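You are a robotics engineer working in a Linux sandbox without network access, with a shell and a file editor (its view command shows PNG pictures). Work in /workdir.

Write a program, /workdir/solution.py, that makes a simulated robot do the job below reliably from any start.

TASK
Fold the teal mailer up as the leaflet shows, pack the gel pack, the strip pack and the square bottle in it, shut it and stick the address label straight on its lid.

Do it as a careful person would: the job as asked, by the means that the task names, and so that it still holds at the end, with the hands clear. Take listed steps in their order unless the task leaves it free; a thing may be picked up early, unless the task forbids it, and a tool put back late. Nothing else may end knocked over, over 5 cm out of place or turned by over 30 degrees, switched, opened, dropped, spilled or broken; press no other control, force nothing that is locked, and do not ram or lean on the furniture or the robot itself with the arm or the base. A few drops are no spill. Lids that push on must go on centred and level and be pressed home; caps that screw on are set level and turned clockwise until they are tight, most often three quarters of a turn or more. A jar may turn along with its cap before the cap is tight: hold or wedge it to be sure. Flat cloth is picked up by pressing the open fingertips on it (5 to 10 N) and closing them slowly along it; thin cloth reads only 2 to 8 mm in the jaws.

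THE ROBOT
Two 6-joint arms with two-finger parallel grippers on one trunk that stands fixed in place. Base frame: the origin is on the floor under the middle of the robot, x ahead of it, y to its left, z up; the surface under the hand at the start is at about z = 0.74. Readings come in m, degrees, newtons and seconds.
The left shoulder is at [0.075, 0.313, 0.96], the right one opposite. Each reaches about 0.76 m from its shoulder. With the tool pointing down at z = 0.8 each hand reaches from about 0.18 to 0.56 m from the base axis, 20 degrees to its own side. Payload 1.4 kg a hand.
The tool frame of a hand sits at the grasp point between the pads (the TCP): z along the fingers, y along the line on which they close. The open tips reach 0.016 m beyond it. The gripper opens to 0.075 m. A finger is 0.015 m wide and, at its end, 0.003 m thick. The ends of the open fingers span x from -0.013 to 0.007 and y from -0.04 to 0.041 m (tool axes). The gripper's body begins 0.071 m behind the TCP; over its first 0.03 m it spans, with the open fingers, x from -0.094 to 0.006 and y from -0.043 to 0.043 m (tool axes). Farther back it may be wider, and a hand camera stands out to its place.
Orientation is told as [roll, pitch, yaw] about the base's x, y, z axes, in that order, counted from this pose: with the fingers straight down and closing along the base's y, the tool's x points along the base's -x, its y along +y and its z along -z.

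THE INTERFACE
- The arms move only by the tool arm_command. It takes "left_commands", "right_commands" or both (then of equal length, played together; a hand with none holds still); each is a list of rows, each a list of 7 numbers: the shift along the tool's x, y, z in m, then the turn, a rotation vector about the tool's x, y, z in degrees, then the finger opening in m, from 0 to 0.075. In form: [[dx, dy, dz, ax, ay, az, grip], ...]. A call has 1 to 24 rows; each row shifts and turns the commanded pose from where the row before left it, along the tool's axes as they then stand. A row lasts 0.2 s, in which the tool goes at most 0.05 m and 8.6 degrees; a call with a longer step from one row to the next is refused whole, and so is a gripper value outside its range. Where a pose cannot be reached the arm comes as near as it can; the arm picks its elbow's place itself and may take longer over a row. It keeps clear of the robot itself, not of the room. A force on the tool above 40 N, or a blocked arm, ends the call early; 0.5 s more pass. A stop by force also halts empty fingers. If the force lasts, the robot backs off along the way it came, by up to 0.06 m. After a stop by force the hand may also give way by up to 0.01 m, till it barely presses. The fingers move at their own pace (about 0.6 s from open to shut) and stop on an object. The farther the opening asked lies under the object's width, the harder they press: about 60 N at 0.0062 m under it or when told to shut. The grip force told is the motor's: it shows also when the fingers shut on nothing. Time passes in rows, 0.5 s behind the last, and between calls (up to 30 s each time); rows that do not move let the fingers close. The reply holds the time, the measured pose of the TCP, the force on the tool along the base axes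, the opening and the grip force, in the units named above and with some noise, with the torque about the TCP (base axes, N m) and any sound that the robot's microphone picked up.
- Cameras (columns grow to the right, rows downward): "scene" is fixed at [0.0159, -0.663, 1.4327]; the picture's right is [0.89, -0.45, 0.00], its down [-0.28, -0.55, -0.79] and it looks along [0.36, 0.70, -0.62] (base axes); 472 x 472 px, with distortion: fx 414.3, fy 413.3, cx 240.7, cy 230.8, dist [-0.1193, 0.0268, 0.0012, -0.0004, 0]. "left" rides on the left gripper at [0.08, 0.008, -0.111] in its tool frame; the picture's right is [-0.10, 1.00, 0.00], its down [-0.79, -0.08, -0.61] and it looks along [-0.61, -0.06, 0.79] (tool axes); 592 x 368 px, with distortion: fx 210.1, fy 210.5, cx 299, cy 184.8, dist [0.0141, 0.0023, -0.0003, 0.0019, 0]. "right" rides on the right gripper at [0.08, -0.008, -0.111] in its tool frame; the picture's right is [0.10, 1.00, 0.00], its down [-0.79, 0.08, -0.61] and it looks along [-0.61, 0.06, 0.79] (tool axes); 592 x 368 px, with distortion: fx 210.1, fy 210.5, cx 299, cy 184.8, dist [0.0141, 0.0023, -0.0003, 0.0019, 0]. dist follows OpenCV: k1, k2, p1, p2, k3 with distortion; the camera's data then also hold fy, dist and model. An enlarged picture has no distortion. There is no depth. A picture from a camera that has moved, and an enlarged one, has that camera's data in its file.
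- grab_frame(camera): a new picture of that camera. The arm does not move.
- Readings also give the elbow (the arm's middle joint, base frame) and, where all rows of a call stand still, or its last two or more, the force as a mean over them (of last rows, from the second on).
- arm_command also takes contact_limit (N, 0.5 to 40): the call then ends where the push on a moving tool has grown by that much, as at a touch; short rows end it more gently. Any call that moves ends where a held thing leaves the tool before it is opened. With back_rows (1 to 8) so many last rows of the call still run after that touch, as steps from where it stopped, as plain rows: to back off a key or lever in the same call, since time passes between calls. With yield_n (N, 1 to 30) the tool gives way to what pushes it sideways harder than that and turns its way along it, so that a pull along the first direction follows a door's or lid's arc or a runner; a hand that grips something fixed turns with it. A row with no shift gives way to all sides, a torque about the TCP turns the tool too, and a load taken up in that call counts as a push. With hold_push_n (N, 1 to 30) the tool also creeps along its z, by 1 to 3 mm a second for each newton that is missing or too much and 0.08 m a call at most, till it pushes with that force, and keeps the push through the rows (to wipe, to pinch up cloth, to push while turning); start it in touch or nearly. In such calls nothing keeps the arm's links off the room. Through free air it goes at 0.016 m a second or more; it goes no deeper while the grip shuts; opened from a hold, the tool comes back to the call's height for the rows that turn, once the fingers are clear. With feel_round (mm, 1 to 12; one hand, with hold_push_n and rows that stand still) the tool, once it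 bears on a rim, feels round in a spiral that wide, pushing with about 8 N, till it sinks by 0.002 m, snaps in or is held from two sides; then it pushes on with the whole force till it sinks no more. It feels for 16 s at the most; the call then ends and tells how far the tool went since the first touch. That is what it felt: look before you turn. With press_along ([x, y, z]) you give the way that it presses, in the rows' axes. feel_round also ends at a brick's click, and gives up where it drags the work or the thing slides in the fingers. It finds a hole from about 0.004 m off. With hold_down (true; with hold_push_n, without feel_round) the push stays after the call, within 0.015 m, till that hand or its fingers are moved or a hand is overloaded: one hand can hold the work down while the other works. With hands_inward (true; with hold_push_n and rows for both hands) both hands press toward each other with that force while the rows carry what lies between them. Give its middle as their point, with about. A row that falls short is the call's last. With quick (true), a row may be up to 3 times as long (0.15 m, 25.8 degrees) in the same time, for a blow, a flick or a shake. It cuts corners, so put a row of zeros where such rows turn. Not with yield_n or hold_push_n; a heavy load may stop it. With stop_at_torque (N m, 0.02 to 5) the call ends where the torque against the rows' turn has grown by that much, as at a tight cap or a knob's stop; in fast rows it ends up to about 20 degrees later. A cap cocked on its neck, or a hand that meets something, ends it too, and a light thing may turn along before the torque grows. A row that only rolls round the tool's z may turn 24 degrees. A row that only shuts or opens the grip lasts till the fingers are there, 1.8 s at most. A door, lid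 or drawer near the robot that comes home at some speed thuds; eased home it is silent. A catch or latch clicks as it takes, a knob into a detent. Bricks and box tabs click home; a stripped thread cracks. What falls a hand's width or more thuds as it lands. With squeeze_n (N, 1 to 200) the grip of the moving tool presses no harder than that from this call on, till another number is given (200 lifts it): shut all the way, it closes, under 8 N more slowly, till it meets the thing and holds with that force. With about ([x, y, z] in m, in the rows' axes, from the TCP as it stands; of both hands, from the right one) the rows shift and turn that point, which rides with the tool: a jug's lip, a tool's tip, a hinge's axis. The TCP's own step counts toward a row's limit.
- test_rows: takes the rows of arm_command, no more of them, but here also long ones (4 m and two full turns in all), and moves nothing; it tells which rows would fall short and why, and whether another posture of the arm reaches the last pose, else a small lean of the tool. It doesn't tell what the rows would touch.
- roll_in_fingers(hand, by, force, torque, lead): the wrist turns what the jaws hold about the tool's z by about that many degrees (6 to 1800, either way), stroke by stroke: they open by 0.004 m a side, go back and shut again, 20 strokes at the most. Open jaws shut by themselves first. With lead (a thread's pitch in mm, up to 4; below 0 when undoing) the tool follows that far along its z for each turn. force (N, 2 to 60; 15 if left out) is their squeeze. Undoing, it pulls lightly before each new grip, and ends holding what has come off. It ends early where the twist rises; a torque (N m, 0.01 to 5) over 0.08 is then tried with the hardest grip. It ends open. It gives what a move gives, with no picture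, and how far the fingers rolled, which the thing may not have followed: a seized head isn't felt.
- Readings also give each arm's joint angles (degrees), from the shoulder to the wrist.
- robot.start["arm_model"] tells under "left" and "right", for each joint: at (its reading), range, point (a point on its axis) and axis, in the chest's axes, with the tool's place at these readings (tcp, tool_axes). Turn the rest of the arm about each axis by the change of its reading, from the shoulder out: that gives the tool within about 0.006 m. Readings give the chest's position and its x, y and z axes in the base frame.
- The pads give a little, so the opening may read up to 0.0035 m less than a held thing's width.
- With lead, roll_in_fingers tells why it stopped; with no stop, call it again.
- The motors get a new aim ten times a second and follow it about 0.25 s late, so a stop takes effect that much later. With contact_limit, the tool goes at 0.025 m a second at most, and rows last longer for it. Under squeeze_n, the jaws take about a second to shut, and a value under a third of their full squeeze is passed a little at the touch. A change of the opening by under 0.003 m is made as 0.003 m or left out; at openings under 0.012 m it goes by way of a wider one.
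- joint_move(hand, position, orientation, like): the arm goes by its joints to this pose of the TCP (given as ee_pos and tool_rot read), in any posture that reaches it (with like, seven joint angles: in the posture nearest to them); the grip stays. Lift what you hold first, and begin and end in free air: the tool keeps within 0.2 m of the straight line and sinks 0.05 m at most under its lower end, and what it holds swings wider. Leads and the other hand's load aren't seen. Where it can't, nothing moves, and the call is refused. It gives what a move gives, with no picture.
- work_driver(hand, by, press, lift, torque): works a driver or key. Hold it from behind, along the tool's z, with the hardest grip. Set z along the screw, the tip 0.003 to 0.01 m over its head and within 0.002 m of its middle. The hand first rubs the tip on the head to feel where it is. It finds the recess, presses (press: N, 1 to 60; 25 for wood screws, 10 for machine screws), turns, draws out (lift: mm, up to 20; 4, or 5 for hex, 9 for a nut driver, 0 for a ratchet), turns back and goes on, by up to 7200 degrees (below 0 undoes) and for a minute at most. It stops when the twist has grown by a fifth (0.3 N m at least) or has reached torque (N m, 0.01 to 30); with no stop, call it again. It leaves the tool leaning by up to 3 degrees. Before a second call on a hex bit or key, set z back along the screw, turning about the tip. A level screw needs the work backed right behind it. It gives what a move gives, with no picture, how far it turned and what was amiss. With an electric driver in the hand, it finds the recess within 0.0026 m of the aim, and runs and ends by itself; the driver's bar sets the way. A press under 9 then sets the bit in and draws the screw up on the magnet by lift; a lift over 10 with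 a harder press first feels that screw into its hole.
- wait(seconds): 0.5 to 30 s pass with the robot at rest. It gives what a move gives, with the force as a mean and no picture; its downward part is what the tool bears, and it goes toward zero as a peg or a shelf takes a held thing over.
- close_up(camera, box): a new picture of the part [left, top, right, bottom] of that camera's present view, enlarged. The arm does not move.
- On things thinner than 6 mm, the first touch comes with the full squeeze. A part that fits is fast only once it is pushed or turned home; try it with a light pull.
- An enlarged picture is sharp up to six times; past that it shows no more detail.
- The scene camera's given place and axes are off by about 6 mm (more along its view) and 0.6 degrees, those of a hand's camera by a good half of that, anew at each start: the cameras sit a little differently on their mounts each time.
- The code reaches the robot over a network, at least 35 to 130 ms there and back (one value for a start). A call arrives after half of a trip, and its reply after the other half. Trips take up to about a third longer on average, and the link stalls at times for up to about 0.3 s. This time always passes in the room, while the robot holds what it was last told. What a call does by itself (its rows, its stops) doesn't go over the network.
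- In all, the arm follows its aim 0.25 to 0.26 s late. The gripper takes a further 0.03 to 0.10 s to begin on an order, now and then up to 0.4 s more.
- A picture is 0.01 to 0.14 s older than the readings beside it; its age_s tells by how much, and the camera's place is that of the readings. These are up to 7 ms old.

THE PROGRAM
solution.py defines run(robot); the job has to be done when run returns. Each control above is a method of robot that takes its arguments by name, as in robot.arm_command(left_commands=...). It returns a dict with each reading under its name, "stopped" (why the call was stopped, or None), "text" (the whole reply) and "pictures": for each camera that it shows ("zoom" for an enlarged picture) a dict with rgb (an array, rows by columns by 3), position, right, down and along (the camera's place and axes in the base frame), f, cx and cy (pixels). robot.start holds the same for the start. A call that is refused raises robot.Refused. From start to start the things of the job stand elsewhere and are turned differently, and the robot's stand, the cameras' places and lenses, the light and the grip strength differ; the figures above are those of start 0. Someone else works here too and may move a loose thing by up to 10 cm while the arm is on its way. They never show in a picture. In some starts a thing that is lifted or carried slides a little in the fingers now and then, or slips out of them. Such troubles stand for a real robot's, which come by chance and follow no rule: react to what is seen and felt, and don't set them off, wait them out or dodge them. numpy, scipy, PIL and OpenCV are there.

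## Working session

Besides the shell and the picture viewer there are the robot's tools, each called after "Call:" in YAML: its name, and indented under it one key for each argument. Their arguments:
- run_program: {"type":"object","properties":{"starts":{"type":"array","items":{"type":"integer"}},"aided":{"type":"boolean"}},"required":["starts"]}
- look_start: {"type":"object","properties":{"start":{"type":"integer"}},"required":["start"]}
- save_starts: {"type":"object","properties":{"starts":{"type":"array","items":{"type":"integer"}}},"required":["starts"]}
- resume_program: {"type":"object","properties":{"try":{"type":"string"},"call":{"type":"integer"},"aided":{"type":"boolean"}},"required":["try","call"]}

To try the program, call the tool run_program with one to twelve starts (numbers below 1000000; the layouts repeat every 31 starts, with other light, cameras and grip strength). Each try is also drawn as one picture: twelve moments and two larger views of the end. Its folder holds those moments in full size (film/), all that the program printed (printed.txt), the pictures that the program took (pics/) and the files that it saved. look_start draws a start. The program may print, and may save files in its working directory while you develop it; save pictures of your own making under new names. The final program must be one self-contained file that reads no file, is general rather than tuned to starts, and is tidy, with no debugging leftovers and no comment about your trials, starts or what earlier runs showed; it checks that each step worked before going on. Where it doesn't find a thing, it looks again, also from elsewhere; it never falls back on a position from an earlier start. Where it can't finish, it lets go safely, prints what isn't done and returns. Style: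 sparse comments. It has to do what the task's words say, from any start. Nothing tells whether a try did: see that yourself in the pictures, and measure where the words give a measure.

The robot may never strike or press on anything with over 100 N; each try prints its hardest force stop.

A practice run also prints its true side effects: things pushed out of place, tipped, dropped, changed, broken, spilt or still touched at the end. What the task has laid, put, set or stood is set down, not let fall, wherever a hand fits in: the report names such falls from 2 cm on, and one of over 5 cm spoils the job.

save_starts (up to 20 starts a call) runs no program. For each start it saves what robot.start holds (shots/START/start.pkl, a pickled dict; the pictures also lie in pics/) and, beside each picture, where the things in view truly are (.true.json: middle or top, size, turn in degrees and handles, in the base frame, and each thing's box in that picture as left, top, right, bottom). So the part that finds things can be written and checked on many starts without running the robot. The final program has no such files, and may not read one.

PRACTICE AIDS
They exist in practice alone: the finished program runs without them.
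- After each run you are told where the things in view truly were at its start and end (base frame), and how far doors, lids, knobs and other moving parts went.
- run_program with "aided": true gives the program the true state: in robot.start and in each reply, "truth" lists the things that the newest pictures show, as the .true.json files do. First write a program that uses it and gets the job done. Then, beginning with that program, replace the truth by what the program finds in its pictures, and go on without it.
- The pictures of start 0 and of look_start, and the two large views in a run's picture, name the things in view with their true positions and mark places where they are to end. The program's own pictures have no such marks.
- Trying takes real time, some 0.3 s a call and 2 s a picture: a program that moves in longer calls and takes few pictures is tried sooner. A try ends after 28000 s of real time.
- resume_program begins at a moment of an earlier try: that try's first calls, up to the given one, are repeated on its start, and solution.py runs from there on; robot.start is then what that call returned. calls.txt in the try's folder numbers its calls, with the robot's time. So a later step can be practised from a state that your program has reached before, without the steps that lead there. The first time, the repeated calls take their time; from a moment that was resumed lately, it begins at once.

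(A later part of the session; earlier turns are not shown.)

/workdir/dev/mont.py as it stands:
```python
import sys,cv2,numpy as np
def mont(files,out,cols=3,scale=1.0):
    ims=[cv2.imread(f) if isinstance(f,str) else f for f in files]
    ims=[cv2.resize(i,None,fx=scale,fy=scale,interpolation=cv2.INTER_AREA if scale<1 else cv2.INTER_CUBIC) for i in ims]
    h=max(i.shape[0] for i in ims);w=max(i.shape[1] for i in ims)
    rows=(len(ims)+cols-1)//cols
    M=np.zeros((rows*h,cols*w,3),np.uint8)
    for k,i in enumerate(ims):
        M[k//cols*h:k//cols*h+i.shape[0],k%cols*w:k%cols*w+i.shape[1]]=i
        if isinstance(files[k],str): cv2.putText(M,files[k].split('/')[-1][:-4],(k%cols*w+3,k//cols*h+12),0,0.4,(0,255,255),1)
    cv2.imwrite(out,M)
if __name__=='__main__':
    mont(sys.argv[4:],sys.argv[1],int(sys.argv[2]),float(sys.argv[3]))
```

View /workdir/pics/m.png

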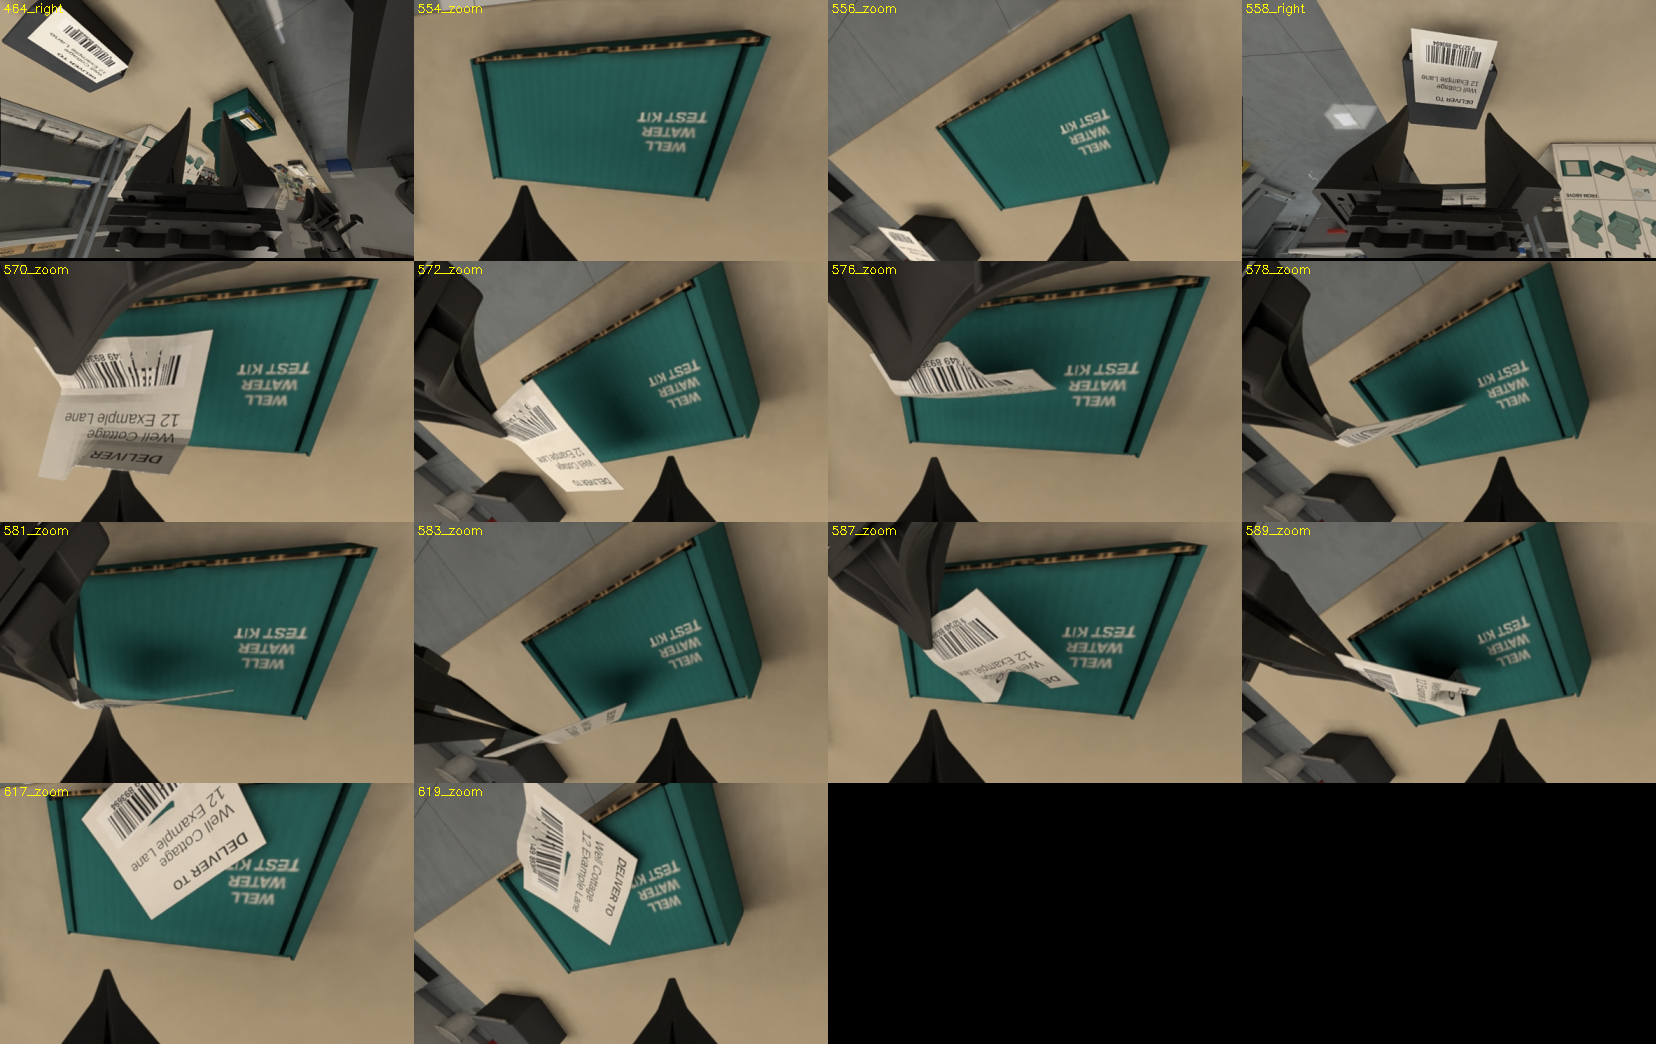

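```bash
cd /workdir; R=runs/148_start1025; rm -f pics/m.png; python3 dev/mont.py pics/m.png 3 1.0 $R/pics/{558_right,570_zoom,572_zoom,576_zoom,578_zoom,581_zoom}.png; ls $R $R/film; cat $R/pics/558_right.json; sed -n 500,530p $R/calls.txt | head -5
```

```text
runs/148_start1025:
calls.txt
film
film.png
pics
printed.txt
solution.py

runs/148_start1025/film:
00_0s.png
01_32s.png
02_66s.png
03_104s.png
04_150s.png
05_233s.png
06_294s.png
07_420s.png
08_586s.png
09_724s.png
10_848s.png
11_950s.png
{"position": [0.3879, -0.3779, 0.9931], "right": [0.0856, 0.9963, -0.0028], "down": [0.6319, -0.0521, 0.7734], "along": [0.7704, -0.0679, -0.634], "f": 210.1, "cx": 299.0, "cy": 184.8, "fy": 210.5, "dist": [0.0141, 0.0023, -0.0003, 0.0019, 0], "model": "radial", "age_s": 0.024}500 804.5 s joint_move
501 809.9 s arm_command
502 813.3 s arm_command
503 813.4 s close_up
504 815.4 s arm_command
```

View /workdir/pics/m.png

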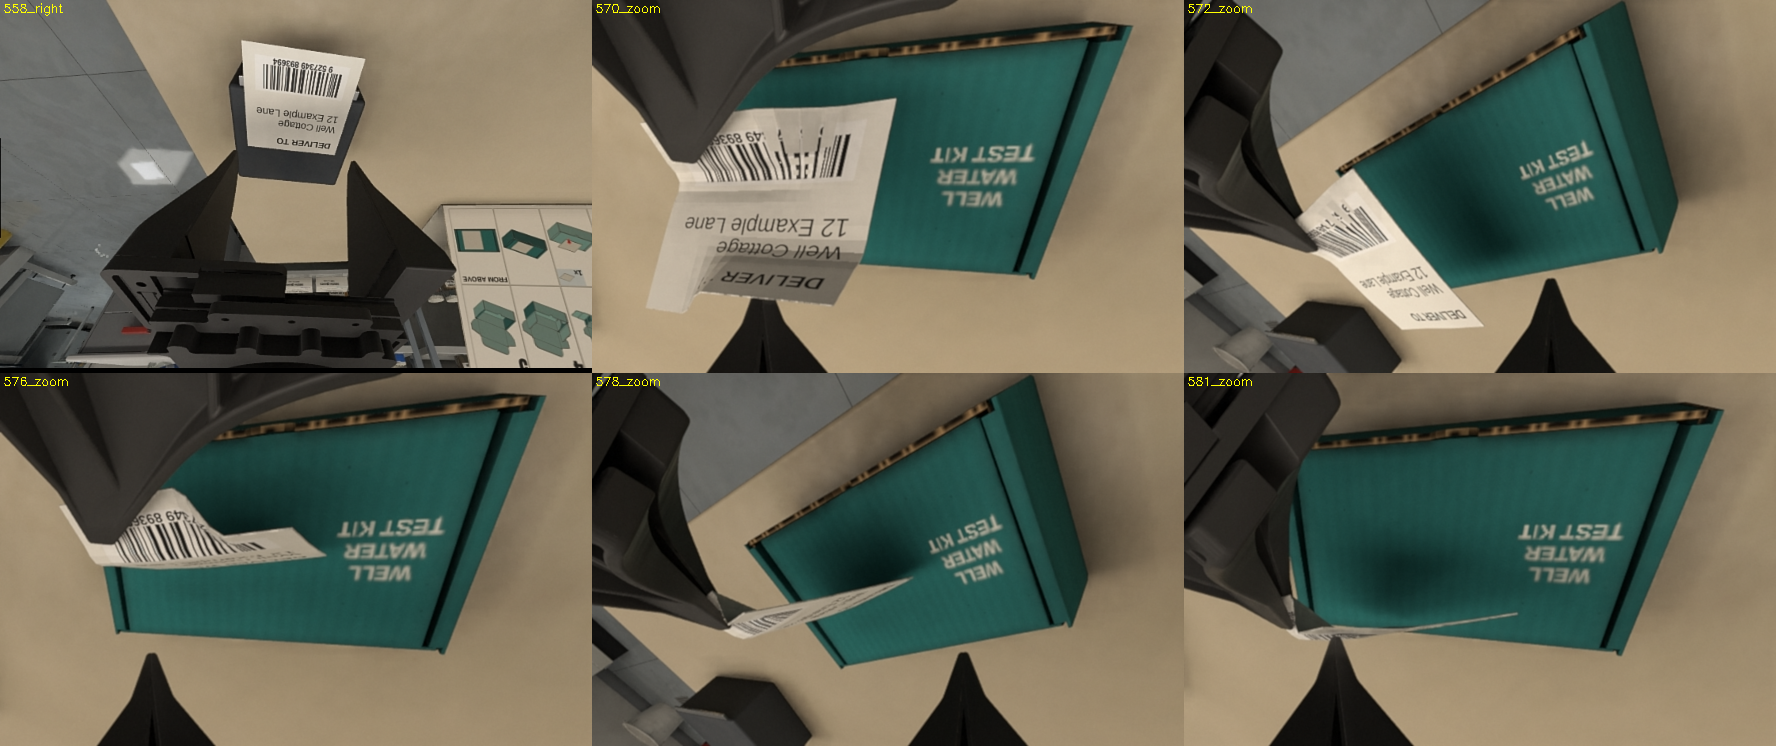

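```bash
cd /workdir; for r in runs/1{3[0-9],4[0-7]}_*; do if [ -f $r/log.txt ] && grep -q " hover " $r/log.txt; then echo "== $r"; grep -E " (label|hover|done) " $r/log.txt | cut -c1-150 | awk '/ label /{if(n++<3)print} / done /{print}'; fi; done 2>/dev/null | tail -150
```

```text
== runs/135_start129
[30] find address label 0.86 at [ 542.3 -424.    75. ] off [-12.7 -11. ] -1.0
[565] find address label 0.81 at [ 576.8 -438.4   75. ] off [ 21.8 -25.4] 0.0
[567] find address label 0.74 at [ 546.3 -427.3   75. ] off [ -8.7 -14.3] -1.0
[641] done [ 1.4 -1.1] -0.61 TRUE label [0.409, -0.017, 0.799] -82.0 t3 [0.797, 0.801] lid [0.407, 0.005, 0.797] None 91.3 box [0.407, 0.005, 0.741] -
== runs/135_start130
[30] find address label 0.75 at [ 511.6 -372.3   75. ] off [ 8.6 -1.3] -1.0
[578] find address label 0.99 at [ 510.9 -372.5   75. ] off [ 7.9 -1.5] 0.4
[591] label 0 0.81 [ 0.2  1.6  1.7 -5.9  0.4  4.1 20.8  2.7]
[637] done [1.9 1.2] -0.11 TRUE label [0.402, -0.027, 0.799] -89.0 t3 [0.797, 0.801] lid [0.401, -0.005, 0.797] None 91.4 box [0.4, -0.005, 0.741] -89
== runs/135_start132
[30] find address label 0.95 at [ 369.  -391.1   75. ] off [-9.   0.9] 0.6
[601] find address label 0.98 at [ 370.2 -392.3   75. ] off [-7.8 -0.3] 1.0
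[611] find address label 0.98 at [ 369.5 -392.    75. ] off [-8.5  0. ] 1.0
[667] done [ 0.1 -0.3] -0.18 TRUE label [0.43, -0.023, 0.799] -78.0 t3 [0.797, 0.801] lid [0.426, -0.003, 0.797] None 91.4 box [0.426, -0.003, 0.741] 
== runs/135_start133
[30] find address label 0.8 at [ 636.5 -243.4   75. ] off [ -8.5 -18.4] 0.6
[564] find address label 0.66 at [ 652.  -241.4   75. ] off [  7.  -16.4] -1.0
[577] label 0 0.36 [11.  -6.1 -3.5 11.  -8.  -1.1  1.7 -3.1]
[642] done [-4.  -2.2] 0.24 TRUE label [0.382, -0.016, 0.799] -86.0 t3 [0.797, 0.802] lid [0.383, 0.001, 0.797] None 91.4 box [0.383, 0.001, 0.741] -8
== runs/135_start134
[30] find address label 0.93 at [ 516.3 -376.3   75. ] off [14.3 10.7] 1.4
[556] find address label 0.98 at [ 516.5 -377.9   75. ] off [14.5  9.1] 1.2
[569] label 0 0.74 [-0.5  5.5  2.6 -5.4  1.   6.8 23.   4. ]
[610] done [ 1.6 -0.5] 1.1 TRUE label [0.39, -0.032, 0.799] -88.0 t3 [0.797, 0.801] lid [0.39, -0.01, 0.797] None 91.3 box [0.389, -0.01, 0.741] -89.0
== runs/135_start135
[30] find address label 0.99 at [ 424.8 -416.2   75. ] off [11.8 -3.2] 0.0
[562] find address label 0.98 at [ 424.3 -418.5   75. ] off [11.3 -5.5] 0.0
[575] label 0 0.77 [ 1.3  4.4  0.1  1.2 -1.7  2.6 14.1  3.2]
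[621] done [ 3.2 -0.2] -0.65 TRUE label [0.38, -0.027, 0.799] -88.0 t3 [0.797, 0.801] lid [0.379, -0.003, 0.797] None 91.5 box [0.379, -0.003, 0.741] 
== runs/135_start136
[30] find address label 0.84 at [ 479.2 -422.7   75. ] off [5.2 3.3] 0.0
[609] find address label 0.98 at [ 480.2 -426.1   75. ] off [ 6.2 -0.1] 0.6
[622] label 0 0.71 [ 2.9  2.   2.  -5.9  1.2  1.4 21.5  2.6]
[668] done [ 2.8 -0.7] -0.79 TRUE label [0.391, -0.028, 0.799] -93.0 t3 [0.797, 0.801] lid [0.392, -0.004, 0.797] None 91.3 box [0.392, -0.004, 0.741]
== runs/135_start137
[30] find address label 0.88 at [ 409.7 -433.1   75. ] off [7.7 4.9] 2.0
[563] find address label 0.98 at [ 410. -434.   75.] off [8. 4.] -0.0
[573] find address label 0.98 at [ 410.1 -434.4   75. ] off [8.1 3.6] 0.4
[627] done [-0.8 -3.2] -0.36 TRUE label [0.411, -0.03, 0.799] -78.0 t3 [0.797, 0.802] lid [0.41, -0.01, 0.797] None 91.4 box [0.409, -0.01, 0.741] -78
== runs/135_start138
[30] find address label 0.79 at [ 643.9 -389.3   75. ] off [-14.1  -7.3] -2.0
[586] find address label 0.56 at [ 666.4 -394.7   75. ] off [  8.4 -12.7] -0.4
[596] find address label 0.5 at [ 649.9 -393.    75. ] off [ -8.1 -11. ] 0.0
[653] done [ 1.8 -2.3] -0.91 TRUE label [0.409, -0.021, 0.799] -85.0 t3 [0.797, 0.801] lid [0.41, 0.001, 0.797] None 91.4 box [0.41, 0.001, 0.741] -84
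== runs/135_start139
[32] find address label 0.98 at [ 522.8 -401.4   75. ] off [  5.8 -10.4] -1.0
[616] find address label 0.97 at [ 519.7 -403.3   75. ] off [  2.7 -12.3] 0.0
[626] find address label 0.97 at [ 520.1 -403.6   75. ] off [  3.1 -12.6] -0.4
[686] done [ 3.  -2.3] -0.88 TRUE label [0.415, -0.024, 0.799] -81.0 t3 [0.797, 0.801] lid [0.414, 0.0, 0.797] None 91.4 box [0.413, 0.0, 0.741] -81.0
== runs/136_start140
[30] find address label 0.69 at [ 573.8 -372.8   75. ] off [-12.2   0.2] 0.0
[569] find address label 0.96 at [ 584.9 -375.    75. ] off [-1.1 -2. ] 0.0
[582] label 0 0.79 [-3.6  3.7 -1.7  3.6 -2.1  6.2 15.7  3. ]
[641] done [-2.3 -2. ] -1.38 TRUE label [0.384, -0.026, 0.799] -93.0 t3 [0.797, 0.801] lid [0.386, -0.007, 0.797] None 91.3 box [0.386, -0.007, 0.741]
== runs/136_start142
[30] find address label 0.85 at [ 450. -402.   75.] off [-11.  -5.] -1.0
[545] find address label 0.99 at [ 444.2 -405.7   75. ] off [-16.8  -8.7] 0.0
[555] find address label 0.99 at [ 444.3 -406.    75. ] off [-16.7  -9. ] 0.0
[611] done [ 3.1 -2.9] -0.9 TRUE label [0.407, -0.022, 0.799] -83.0 t3 [0.797, 0.801] lid [0.407, 0.002, 0.797] None 91.3 box [0.406, 0.002, 0.741] -8
== runs/136_start144
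[30] find address label 0.82 at [ 506.1 -394.5   75. ] off [ 7.1 -3.5] -1.2
[565] find address label 1.0 at [ 510.8 -392.    75. ] off [11.8 -1. ] 0.0
[575] find address label 1.0 at [ 511.1 -389.8   75. ] off [12.1  1.2] 0.6
[640] done [ 3.5 -4.9] -0.64 TRUE label [0.389, -0.027, 0.799] -84.0 t3 [0.796, 0.801] lid [0.391, -0.003, 0.797] None 91.4 box [0.391, -0.003, 0.741]
== runs/136_start146
[30] find address label 0.53 at [ 559.2 -393.8   75. ] off [ 7.2 11.2] 1.0
[603] find address label 0.99 at [ 563.4 -395.3   75. ] off [11.4  9.7] 0.6
[616] label 0 0.69 [ 2.1  4.3  0.1  0.  -3.7  1.2 10.6  2.5]
[657] done [-0.9 -0.7] -1.05 TRUE label [0.38, -0.033, 0.799] -92.0 t3 [0.797, 0.801] lid [0.381, -0.013, 0.797] None 91.4 box [0.381, -0.013, 0.741] 
== runs/136_start147
[30] find address label 0.94 at [ 594.5 -245.1   75. ] off [8.5 9.9] 1.8
[565] find address label 0.98 at [ 596.8 -243.5   75. ] off [10.8 11.5] 1.6
[575] find address label 1.0 at [ 597.6 -242.6   75. ] off [11.6 12.4] 1.4
[634] done [ 3.5 -2.3] -0.34 TRUE label [0.392, -0.04, 0.799] -86.0 t3 [0.797, 0.801] lid [0.392, -0.016, 0.797] None 91.4 box [0.392, -0.016, 0.741] 
== runs/136_start149
[30] find address label 1.0 at [ 620.3 -498.2   75. ] off [7.3 4.8] 2.0
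[569] find address label 0.94 at [ 623.9 -501.1   75. ] off [10.9  1.9] 2.4
[582] label 0 0.27 [-1.5 -3.6  0.3  2.9 -5.9  1.2  6.6 -3.7]
[650] done [-2. -4.] -0.52 TRUE label [0.379, -0.029, 0.799] -90.0 t3 [0.796, 0.801] lid [0.383, -0.011, 0.797] None 91.4 box [0.383, -0.011, 0.741] -
== runs/136_start150
[30] find address label 0.92 at [ 440.7 -522.4   75. ] off [ 2.7 -0.4] 2.0
[552] find address label 1.0 at [ 438.2 -524.6   75. ] off [ 0.2 -2.6] 0.0
[562] find address label 1.0 at [ 438.2 -524.6   75. ] off [ 0.2 -2.6] 0.0
[617] done [ 1.3 -2.7] 0.51 TRUE label [0.396, -0.024, 0.799] -84.0 t3 [0.797, 0.801] lid [0.397, -0.002, 0.797] None 91.4 box [0.397, -0.003, 0.741] 
== runs/136_start151
[30] find address label 0.68 at [ 570.6 -318.9   75. ] off [-0.4  0.1] 1.0
[573] find address label 1.0 at [ 568.8 -317.2   75. ] off [-2.2  1.8] 1.0
[583] find address label 1.0 at [ 568.8 -317.2   75. ] off [-2.2  1.8] 0.6
[644] done [ 3.4 -1. ] -0.38 TRUE label [0.402, -0.031, 0.799] -85.0 t3 [0.797, 0.802] lid [0.4, -0.007, 0.797] None 91.4 box [0.4, -0.007, 0.741] -85
== runs/136_start152
[30] find address label 0.99 at [ 467.6 -451.7   75. ] off [ 5.6 -0.7] -1.0
[591] find address label 0.98 at [ 466.5 -454.5   75. ] off [ 4.5 -3.5] -0.2
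[601] find address label 0.98 at [ 466.8 -454.9   75. ] off [ 4.8 -3.9] -0.4
[655] done [ 1.8 -1.2] -0.26 TRUE label [0.423, -0.03, 0.799] -81.0 t3 [0.797, 0.801] lid [0.421, -0.007, 0.797] None 91.3 box [0.42, -0.008, 0.741] -
== runs/136_start153
[30] find address label 0.48 at [ 585.4 -265.8   75. ] off [20.4 18.2] -0.6
[667] find address label 0.75 at [ 573.4 -268.8   75. ] off [ 8.4 15.2] 1.4
[680] label 0 0.73 [ 5.6  2.6  1.6 -7.5 -1.2  3.3 15.7  1.1]
[721] done [ 1.7 -1.5] -0.12 TRUE label [0.39, -0.036, 0.799] -91.0 t3 [0.797, 0.801] lid [0.392, -0.013, 0.797] None 91.4 box [0.391, -0.013, 0.741] 
== runs/136_start156
[30] find address label 0.89 at [ 403.3 -272.2   75. ] off [1.3 4.8] 0.0
[526] find address label 0.92 at [ 409.2 -270.6   75. ] off [7.2 6.4] 6.0
[538] label 0 0.76 [ 0.2  2.7  0.8  0.9 -3.5 -2.3  8.7  1.2]
[581] done [-1.   1.8] -0.56 TRUE label [0.388, -0.033, 0.799] -91.0 t3 [0.797, 0.801] lid [0.386, -0.013, 0.797] None 91.4 box [0.386, -0.013, 0.741]
== runs/141_start153
[30] find address label 0.48 at [ 584.4 -265.5   75. ] off [19.4 18.5] -4.0
== runs/144_start1017
[30] find address label 1.0 at [ 619.  -501.8   75. ] off [6.  1.2] 0.0
[562] find address label 0.74 at [ 623.8 -502.4   75. ] off [10.8  0.6] 0.6
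[575] label 0 0.4 [-1.2 -2.6  2.2  1.  -6.6 -1.   9.7 -1.1]
== runs/144_start1018
[30] find address label 0.83 at [ 440.6 -523.1   75. ] off [ 2.6 -1.1] 0.0
[585] find address label 1.0 at [ 438.7 -524.1   75. ] off [ 0.7 -2.1] 0.0
[595] find address label 1.0 at [ 438.7 -523.7   75. ] off [ 0.7 -1.7] 0.0
[665] done [ 1.6 -3.5] -0.75 TRUE label [0.418, -0.029, 0.799] -78.0 t3 [0.796, 0.801] lid [0.417, -0.007, 0.797] None 91.4 box [0.417, -0.007, 0.741]
== runs/144_start1021
[30] find address label 0.86 at [ 572.  -273.5   75. ] off [ 7.  10.5] -0.4
[648] find address label 0.98 at [ 576.  -270.2   75. ] off [11.  13.8] 2.0
[661] label 0 0.79 [ 6.   1.1  0.9 -0.8  2.9 -0.5 12.6  1. ]
[707] done [-0.5 -1.4] -0.01 TRUE label [0.387, -0.034, 0.799] -92.0 t3 [0.797, 0.801] lid [0.39, -0.014, 0.797] None 91.3 box [0.389, -0.014, 0.741] 
== runs/144_start1023
[30] find address label 0.99 at [ 423.2 -366.8   75. ] off [16.2  3.2] 1.0
[570] find address label 0.99 at [ 421.9 -369.4   75. ] off [14.9  0.6] 0.4
[580] find address label 0.98 at [ 421.9 -369.4   75. ] off [14.9  0.6] 0.6
[634] done [ 1.  -1.8] -0.05 TRUE label [0.406, -0.029, 0.799] -78.0 t3 [0.797, 0.801] lid [0.404, -0.007, 0.797] None 91.4 box [0.403, -0.008, 0.741]
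== runs/144_start1038
[30] find address label 0.96 at [ 523.3 -400.1   75. ] off [ 6.3 -9.1] 1.0
[573] find address label 0.97 at [ 520.4 -403.3   75. ] off [  3.4 -12.3] 0.0
[583] find address label 0.97 at [ 520.1 -403.7   75. ] off [  3.1 -12.7] -0.4
[652] done [-0.5 -1.3] -0.11 TRUE label [0.417, -0.025, 0.799] -80.0 t3 [0.797, 0.801] lid [0.416, -0.005, 0.797] None 91.4 box [0.415, -0.005, 0.741]
== runs/144_start153
[30] find address label 0.47 at [ 588.1 -264.1   75. ] off [23.1 19.9] -3.6
[626] find address label 0.83 at [ 588.8 -266.6   75. ] off [23.8 17.4] -12.0
[639] label 0 0.3 [ 9.9 -1.5  1.8 -6.8  5.8 -6.9  7.1 -7.8]
[706] done [3.2 6.5] -1.69 TRUE label [0.4, -0.033, 0.799] -92.0 t3 [0.797, 0.802] lid [0.394, -0.009, 0.797] None 91.4 box [0.393, -0.009, 0.741] -91
== runs/145_start1017
[4] find address label 0.72 at [ 624.6 -502.1   75. ] off [11.6  0.9] 1.0
[19] label 0 0.33 [-0.9 -2.7  1.2  2.6 -6.3 -0.9  9.1 -0.9]
[19] label -15 0.22 [-1.7 -9.3 -0.1  7.2 -1.2  6.3  0.2  5.4]
[93] done [-1.5 -2.7] 1.37 TRUE label [0.379, -0.027, 0.799] -91.0 t3 [0.796, 0.801] lid [0.382, -0.008, 0.797] None 91.3 box [0.382, -0.008, 0.741] -
== runs/146_start153
[4] find address label 0.98 at [ 576.9 -269.1   75. ] off [11.9 14.9] 2.0
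[19] label 0 0.93 [ 6.3 -0.6 -0.3  2.1 -2.5  0.3 12.8  2.5]
[19] hover [ 52.6 -49.5  78.8  52.9  31.4  34.6 -39.3  30.3  31.2 -39.5 -50.   76.6] [-0.   2.1  2.1] [ 26.8 -30.4   0.1] TRUE label [0.383, -0.042, 0
[70] done [0.8 0.3] -0.64 TRUE label [0.392, -0.036, 0.799] -91.0 t3 [0.797, 0.801] lid [0.392, -0.015, 0.797] None 91.4 box [0.392, -0.015, 0.741] -9
== runs/147_start153
[4] find address label 0.98 at [ 576.5 -269.6   75. ] off [11.5 14.4] 2.0
[26] label 0 0.0 [-0. -0.  0.  0.  0.  0. -0. -0.]
[26] label -15 0.0 [-0. -0.  0.  0.  0.  0. -0. -0.]
```

```bash
cd /workdir; cat dev/devtools.py dev/build.py; cat exp/e74.py exp/e60.py exp/e71.py
```

```text
import pickle, time, traceback
np.set_printoptions(precision=1, suppress=True, linewidth=200)
_LOG = open('log.txt', 'w')
class Spy:
    def __init__(self, robot):
        self.r = robot; self.start = robot.start; self.Refused = robot.Refused; self.n = 0; self.base = 0; self.truth = {}; self.last = robot.start
        self.take(robot.start)
    def take(self, r):
        self.fresh = {t['name']: t for t in r.get('truth', [])}
        self.truth.update(self.fresh)
    def __getattr__(self, name):
        def call(**k):
            self.n += 1
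            r = getattr(self.r, name)(**k)
            self.take(r)
            if 'clock' in r: self.last = r
            odd = [l for l in r['text'].split('\n') if not l.startswith(('left_', 'right_', 'chest', 'clock', 'right joints', 'left joints')) and 'times; it has' not in l and 'stops so far' not in l and l.strip()]
            if (odd or r['stopped']) and name not in ('grab_frame',): log('   !', name, (r['stopped'] or '')[:70], [o[:150] for o in odd if not o.startswith('stopped')])
            return r
        return call
SPY = None
def log(*a):
    a = [round(float(v), 2) if isinstance(v, (float, np.floating)) else v for v in a]
    print(f'[{SPY.n}]' if SPY else '', *a, file=_LOG, flush=True)
SHORT = {'teal mailer ' + k: v for k, v in {'front wall': 'front', 'back wall': 'back', 'lid': 'lid', 'tuck flap': 'flap'}.items()}
for _s, _n in ((1, 'right'), (-1, 'left')):
    for _k, _v in {'front ear': 'front ear', 'back ear': 'back ear', 'lid wing': 'wing', 'outer wall': 'outer', 'wall top': 'top', 'inner wall': 'inner'}.items():
        SHORT[f'teal mailer {_n} {_k}'] = (_v, _s)
def nm(n): return n if isinstance(n, str) else {'front ear': 'fe', 'back ear': 'be', 'wing': 'w', 'outer': 'o', 'top': 't', 'inner': 'i'}[n[0]] + 'LR'[n[1] > 0]
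def true_folds(fresh=True): return {SHORT[k]: t['now'] for k, t in (SPY.fresh if fresh else SPY.truth).items() if k in SHORT}
def truth_line():
    m = SPY.truth.get('teal mailer')
    if not m: return ''
    return f"{m['centre']} {m['yaw']} t{m['tilt']} " + ' '.join(f'{nm(k)}={v:.0f}' for k, v in true_folds().items() if abs(v) > .5)
def state(job, arm):
    B = inv(job.sight.place)
    return f"{arm.name[0]} at {apply(B, arm.at[:3, 3])} goal {apply(B, arm.goal[:3, 3])} F {B[:3, :3] @ arm.force} w {arm.width:.1f}"
def snap(job, tag, cams=('scene',), focus=None, arm=None):
    got = {}
    for cam in cams:
        if cam == 'scene':
            c, r = focus or ((0, 40, 40), 170)
            shot = job.sight.zoom('scene', apply(job.sight.place, vec(*c) + r * np.vstack([np.eye(3), -np.eye(3)]) * (1, 1, .6)), 0)
        else: shot = job.sight.shoot(cam)
        got.update(SPY.fresh)
        im = np.ascontiguousarray(shot.rgb[..., ::-1]).astype('u1')
        if cam != 'scene': im = np.ascontiguousarray(im[::-1, ::-1])
        cv2.imwrite(f's{SPY.n:03d}_{tag}.jpg', im)
    SPY.fresh = got
    log(tag, truth_line(), '|', state(job, arm) if arm else '')
def save(job, tag):
    d = {k: v for k, v in vars(job).items() if k not in ('robot', 'body', 'left', 'right', 'sight', 'cards', 'finder')}
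    d = {k: ('Pinch', v.name, v.flip, v.along, v.radius, v.slant) if isinstance(v, Pinch) else v for k, v in d.items()}
    pickle.dump(dict(n=SPY.n + SPY.base, job=d, finder=(job.finder.free, job.finder.tints), left=vars(job.left), right=vars(job.right), x=job.sight.x, P=job.sight.P, mount=job.sight.mount,
                     pictures={c: {**p, 'rgb': np.asarray(p['rgb']).shape} for c, p in SPY.start['pictures'].items()}), open(f'state_{tag}.pkl', 'wb'))
    log('SAVED', tag)
def restore(blob):
    import base64
    r = SPY.wait(seconds=0.5)
    d = min((pickle.loads(base64.b64decode(b)) for b in blob), key=lambda d: sum(np.linalg.norm(Arm(n, r).read[:3, 3] - d[n]['read'][:3, 3]) for n in SIDE))
    SPY.base = d['n']
    SPY.start = {**r, 'pictures': {c: {**p, 'rgb': np.zeros(p['rgb'], 'u1')} for c, p in d['pictures'].items()}}
    job = Job(SPY)
    vars(job).update({k: Pinch(*v[1:]) if isinstance(v, tuple) and v[:1] == ('Pinch',) else v for k, v in d['job'].items()}); vars(job.left).update(d['left']); vars(job.right).update(d['right'])
    job.finder.free, job.finder.tints = d.get('finder', (True, {}))
    job.sight.mount = d['mount']; job.sight.keep(d['x'], d['P']); job.body.note(r)
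    return job
def run(robot):
    global SPY
    SPY = Spy(robot); t0 = time.time()
    try:
        experiment(restore(BLOB) if BLOB else Job(SPY))
    except Exception:
        log(traceback.format_exc()); print('EXC')
    log('real', time.time() - t0, 'cpu', time.process_time())
import os
START = int(os.getcwd().split('start')[-1]) if 'start' in os.getcwd() else 0
def ang(*names): f = true_folds(); return ','.join(f'{f[n]:.0f}' if n in f else '?' for n in names)
def tf(name): return true_folds(False).get(name, 0)
def sync(job, place=True, cam='scene'):
    """take the folds (and the place if it has moved) from the truth"""
    for k, v in true_folds(False).items(): job.sight.expect(k, v, 3)
    m = SPY.truth['teal mailer']; T = flat(m['centre'][0] * 1000, m['centre'][1] * 1000, m['yaw'])
    d = inv(job.sight.place) @ T
    if np.linalg.norm(d[:2, 3]) > 4 or abs(bearing(d[:, 0])) > 1.6: job.sight.expect_place(T, 3); log('moved', d[:2, 3], bearing(d[:, 0]))
def wrench(job, arm):
    q = inverse(arm.side, arm.read)[0]; given = inverse(arm.side, arm.sent)[0] - q
    tau = (given - FRICTION * arm.slack) * STIFFNESS
    W = np.array([rotvec(forward(arm.side, q + d) @ inv(forward(arm.side, q))) for d in np.eye(6) / 100]) * 100
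    s = np.linalg.lstsq(np.c_[levers(arm.side, q), W * 100] / (STIFFNESS * FRICTION)[:, None], tau / (STIFFNESS * FRICTION), rcond=0.02)[0]
    B = job.sight.place[:3, :3].T
    return f"F{B @ s[:3]} M{(B @ s[3:] * 10).round()}cNm ft{(B @ SPY.last[arm.name + '_ft_torque'] * 100).round()} dR{B @ rotvec(arm.goal @ inv(arm.at))} dp{B @ (arm.goal - arm.at)[:3, 3]} w{arm.width:.1f}"
def look(job, cam, spread=6):
    S = job.sight; shot = S.shoot(cam); old = S.place
    for k, v in true_folds(False).items(): S.expect(k, v, 2)
    S.expect_place(S.place, spread); r = S.fit([shot], (14, 10, 6, 4, 3)); d = inv(old) @ S.place
    log('look', cam, r, d[:3, 3], bearing(d[:, 0]))
def true_things(job, edge):
    job.edge = edge
    for n, size in (('gel pack', (90, 48, 17)), ('strip pack', (85, 36, 17)), ('square bottle', (85, 30, 30))):
        t = SPY.truth.get(n)
        if t: job.things[n] = solid(pose(np.array(t['centre']) * 1000, turn(Z * t['yaw'])), size)
    t = SPY.truth['address label']; T = pose(np.array(t['centre']) * 1000, turn(Z * t['yaw']))
    job.things['feeder'] = solid(T @ pose((0, 25, -37)), (120, 143, 75), 15)
def err(job):
    if 'teal mailer' not in SPY.truth: return ''
    m = SPY.truth['teal mailer']; d = inv(flat(m['centre'][0] * 1000, m['centre'][1] * 1000, m['yaw'])) @ job.sight.place
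    f = job.sight.folds
    return f"err {d[:3, 3]} {bearing(d[:, 0]):.1f} " + ' '.join(f'{nm(k)}={v:.0f}({f[k] - v:+.0f})' for k, v in true_folds(False).items() if abs(v) > 3 or abs(f[k] - v) > 3)
def why(job, scenes):
    out = []; R = job.room(scenes); k = 0
    for i, scene in enumerate(scenes):
        parts = job.obstacles({k: v for aim in scene.values() for k, v in aim.folds.items()})
        for arm, aim in scene.items():
            for c in np.nonzero(R[k] < job.ROOM * 0.6)[0]:
                what = ['reach', 'table', 'trunk', 'casing', 'finger', 'arms'][c]
                me = Posture(arm.side, aim.T, aim.grip)
                if c == 3: what += ':' + min((g, nm(n) if n in PANELS else str(n), w) for n, p in parts.items() for g, w in ((hand_gaps(aim.T, aim.grip, p)[0], ''), (me.link_gap(p), '*')))[1]
                if c == 4: what += ':' + min((hand_gaps(aim.T, aim.grip, p)[1], nm(n) if n in PANELS else str(n)) for n, p in parts.items() if n not in aim.touch)[1]
                if c == 0: what += str(inverse(arm.side, aim.T)[0].round())
                out.append(f'{i}{arm.name[0]}.{what}={R[k, c]:.0f}')
            k += 1
    return ' '.join(out[:8])
def off(name, place):
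    t = SPY.truth.get(name)
    if place is None or not t: return ''
    return f"at {place[:3, 3] - Z * TABLE} off {place[:2, 3] - np.array(t['centre'][:2]) * 1000} {wrap(bearing(place[:, 0]) - t['yaw'], 360 if name == LABEL else 180):.1f}"
def keep_shots(job, tag, shots):
    out = [dict(camera=s.camera, picture={**s.picture, 'rgb': cv2.imencode('.png', np.asarray(s.picture['rgb']))[1]}, hands=s.hands, T=s.T) for s in shots]
    pickle.dump(dict(shots=out, truth=dict(SPY.truth), x=job.sight.x, P=job.sight.P, mount=job.sight.mount), open(f'shots_{SPY.n:03d}_{tag}.pkl', 'wb'))
def label_truth(job):
    t, m = SPY.fresh.get('address label'), SPY.truth.get('teal mailer lid')
    if not t: return 'no label'
    b = SPY.truth['teal mailer']
    return f"TRUE label {t['centre']} {t['yaw']} t{t['tilt']} {t['foot_top_z']} lid {m['centre']} {m.get('yaw')} {m['now']} box {b['centre']} {b['yaw']}"
def tab(job, arm, s, tag):
    job.sight.shoot(arm.name); f = true_folds(False); o, t, i = (f.get((n, s), 0) for n in ('outer', 'top', 'inner'))
    B = inv(job.sight.place); T = sided(s, B @ arm.at)
    log('tab', tag, f'o{o:.1f} t{t:.1f} i{i:.1f} x{98.3 + 58 * cos(o) + 6.7 * cos(o + t) + 57 * cos(o + t + i):.2f}', 'at', T[:3, 3], f'roll {np.degrees(np.arcsin(T[0, 2])):.1f}', 'F', B[:3, :3] @ arm.force * (s, 1, 1), f'w{arm.width:.1f}', 'tilt', SPY.truth['teal mailer']['tilt'], job.body.clicks)
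def in_box():
    m = SPY.truth['teal mailer']; B = inv(flat(m['centre'][0] * 1000, m['centre'][1] * 1000, m['yaw']))
    return ' '.join(f"{n[:3]}{apply(B, np.array(t['centre']) * 1000).round()}{wrap(t['yaw'] - m['yaw'], 90):.0f}" for n, t in SPY.fresh.items() if n in SLOTS)
#END
import sys,glob,base64,pickle
src=''.join(open(f).read() for f in sorted(glob.glob('src/*.py')))
blob=None
if len(sys.argv)>2:
    blob=[]
    for p in sys.argv[2:]:
        raw=open(p,'rb').read();blob.append(base64.b64encode(raw));print(p,'resume at call',pickle.loads(raw)['n'])
open('solution.py','w').write(src+open('dev/devtools.py').read()+f'\nBLOB={blob!r}\n'+open(sys.argv[1]).read())
compile(open('solution.py').read(),'s','exec')
def experiment(job):
    try:
        job.stick_label()
    except Failure:
        log(traceback.format_exc()); job.stand_down()
def experiment(job):
    job.work()
def experiment(job):
    job.survey(); job.make_room(); job.fold_front()
```

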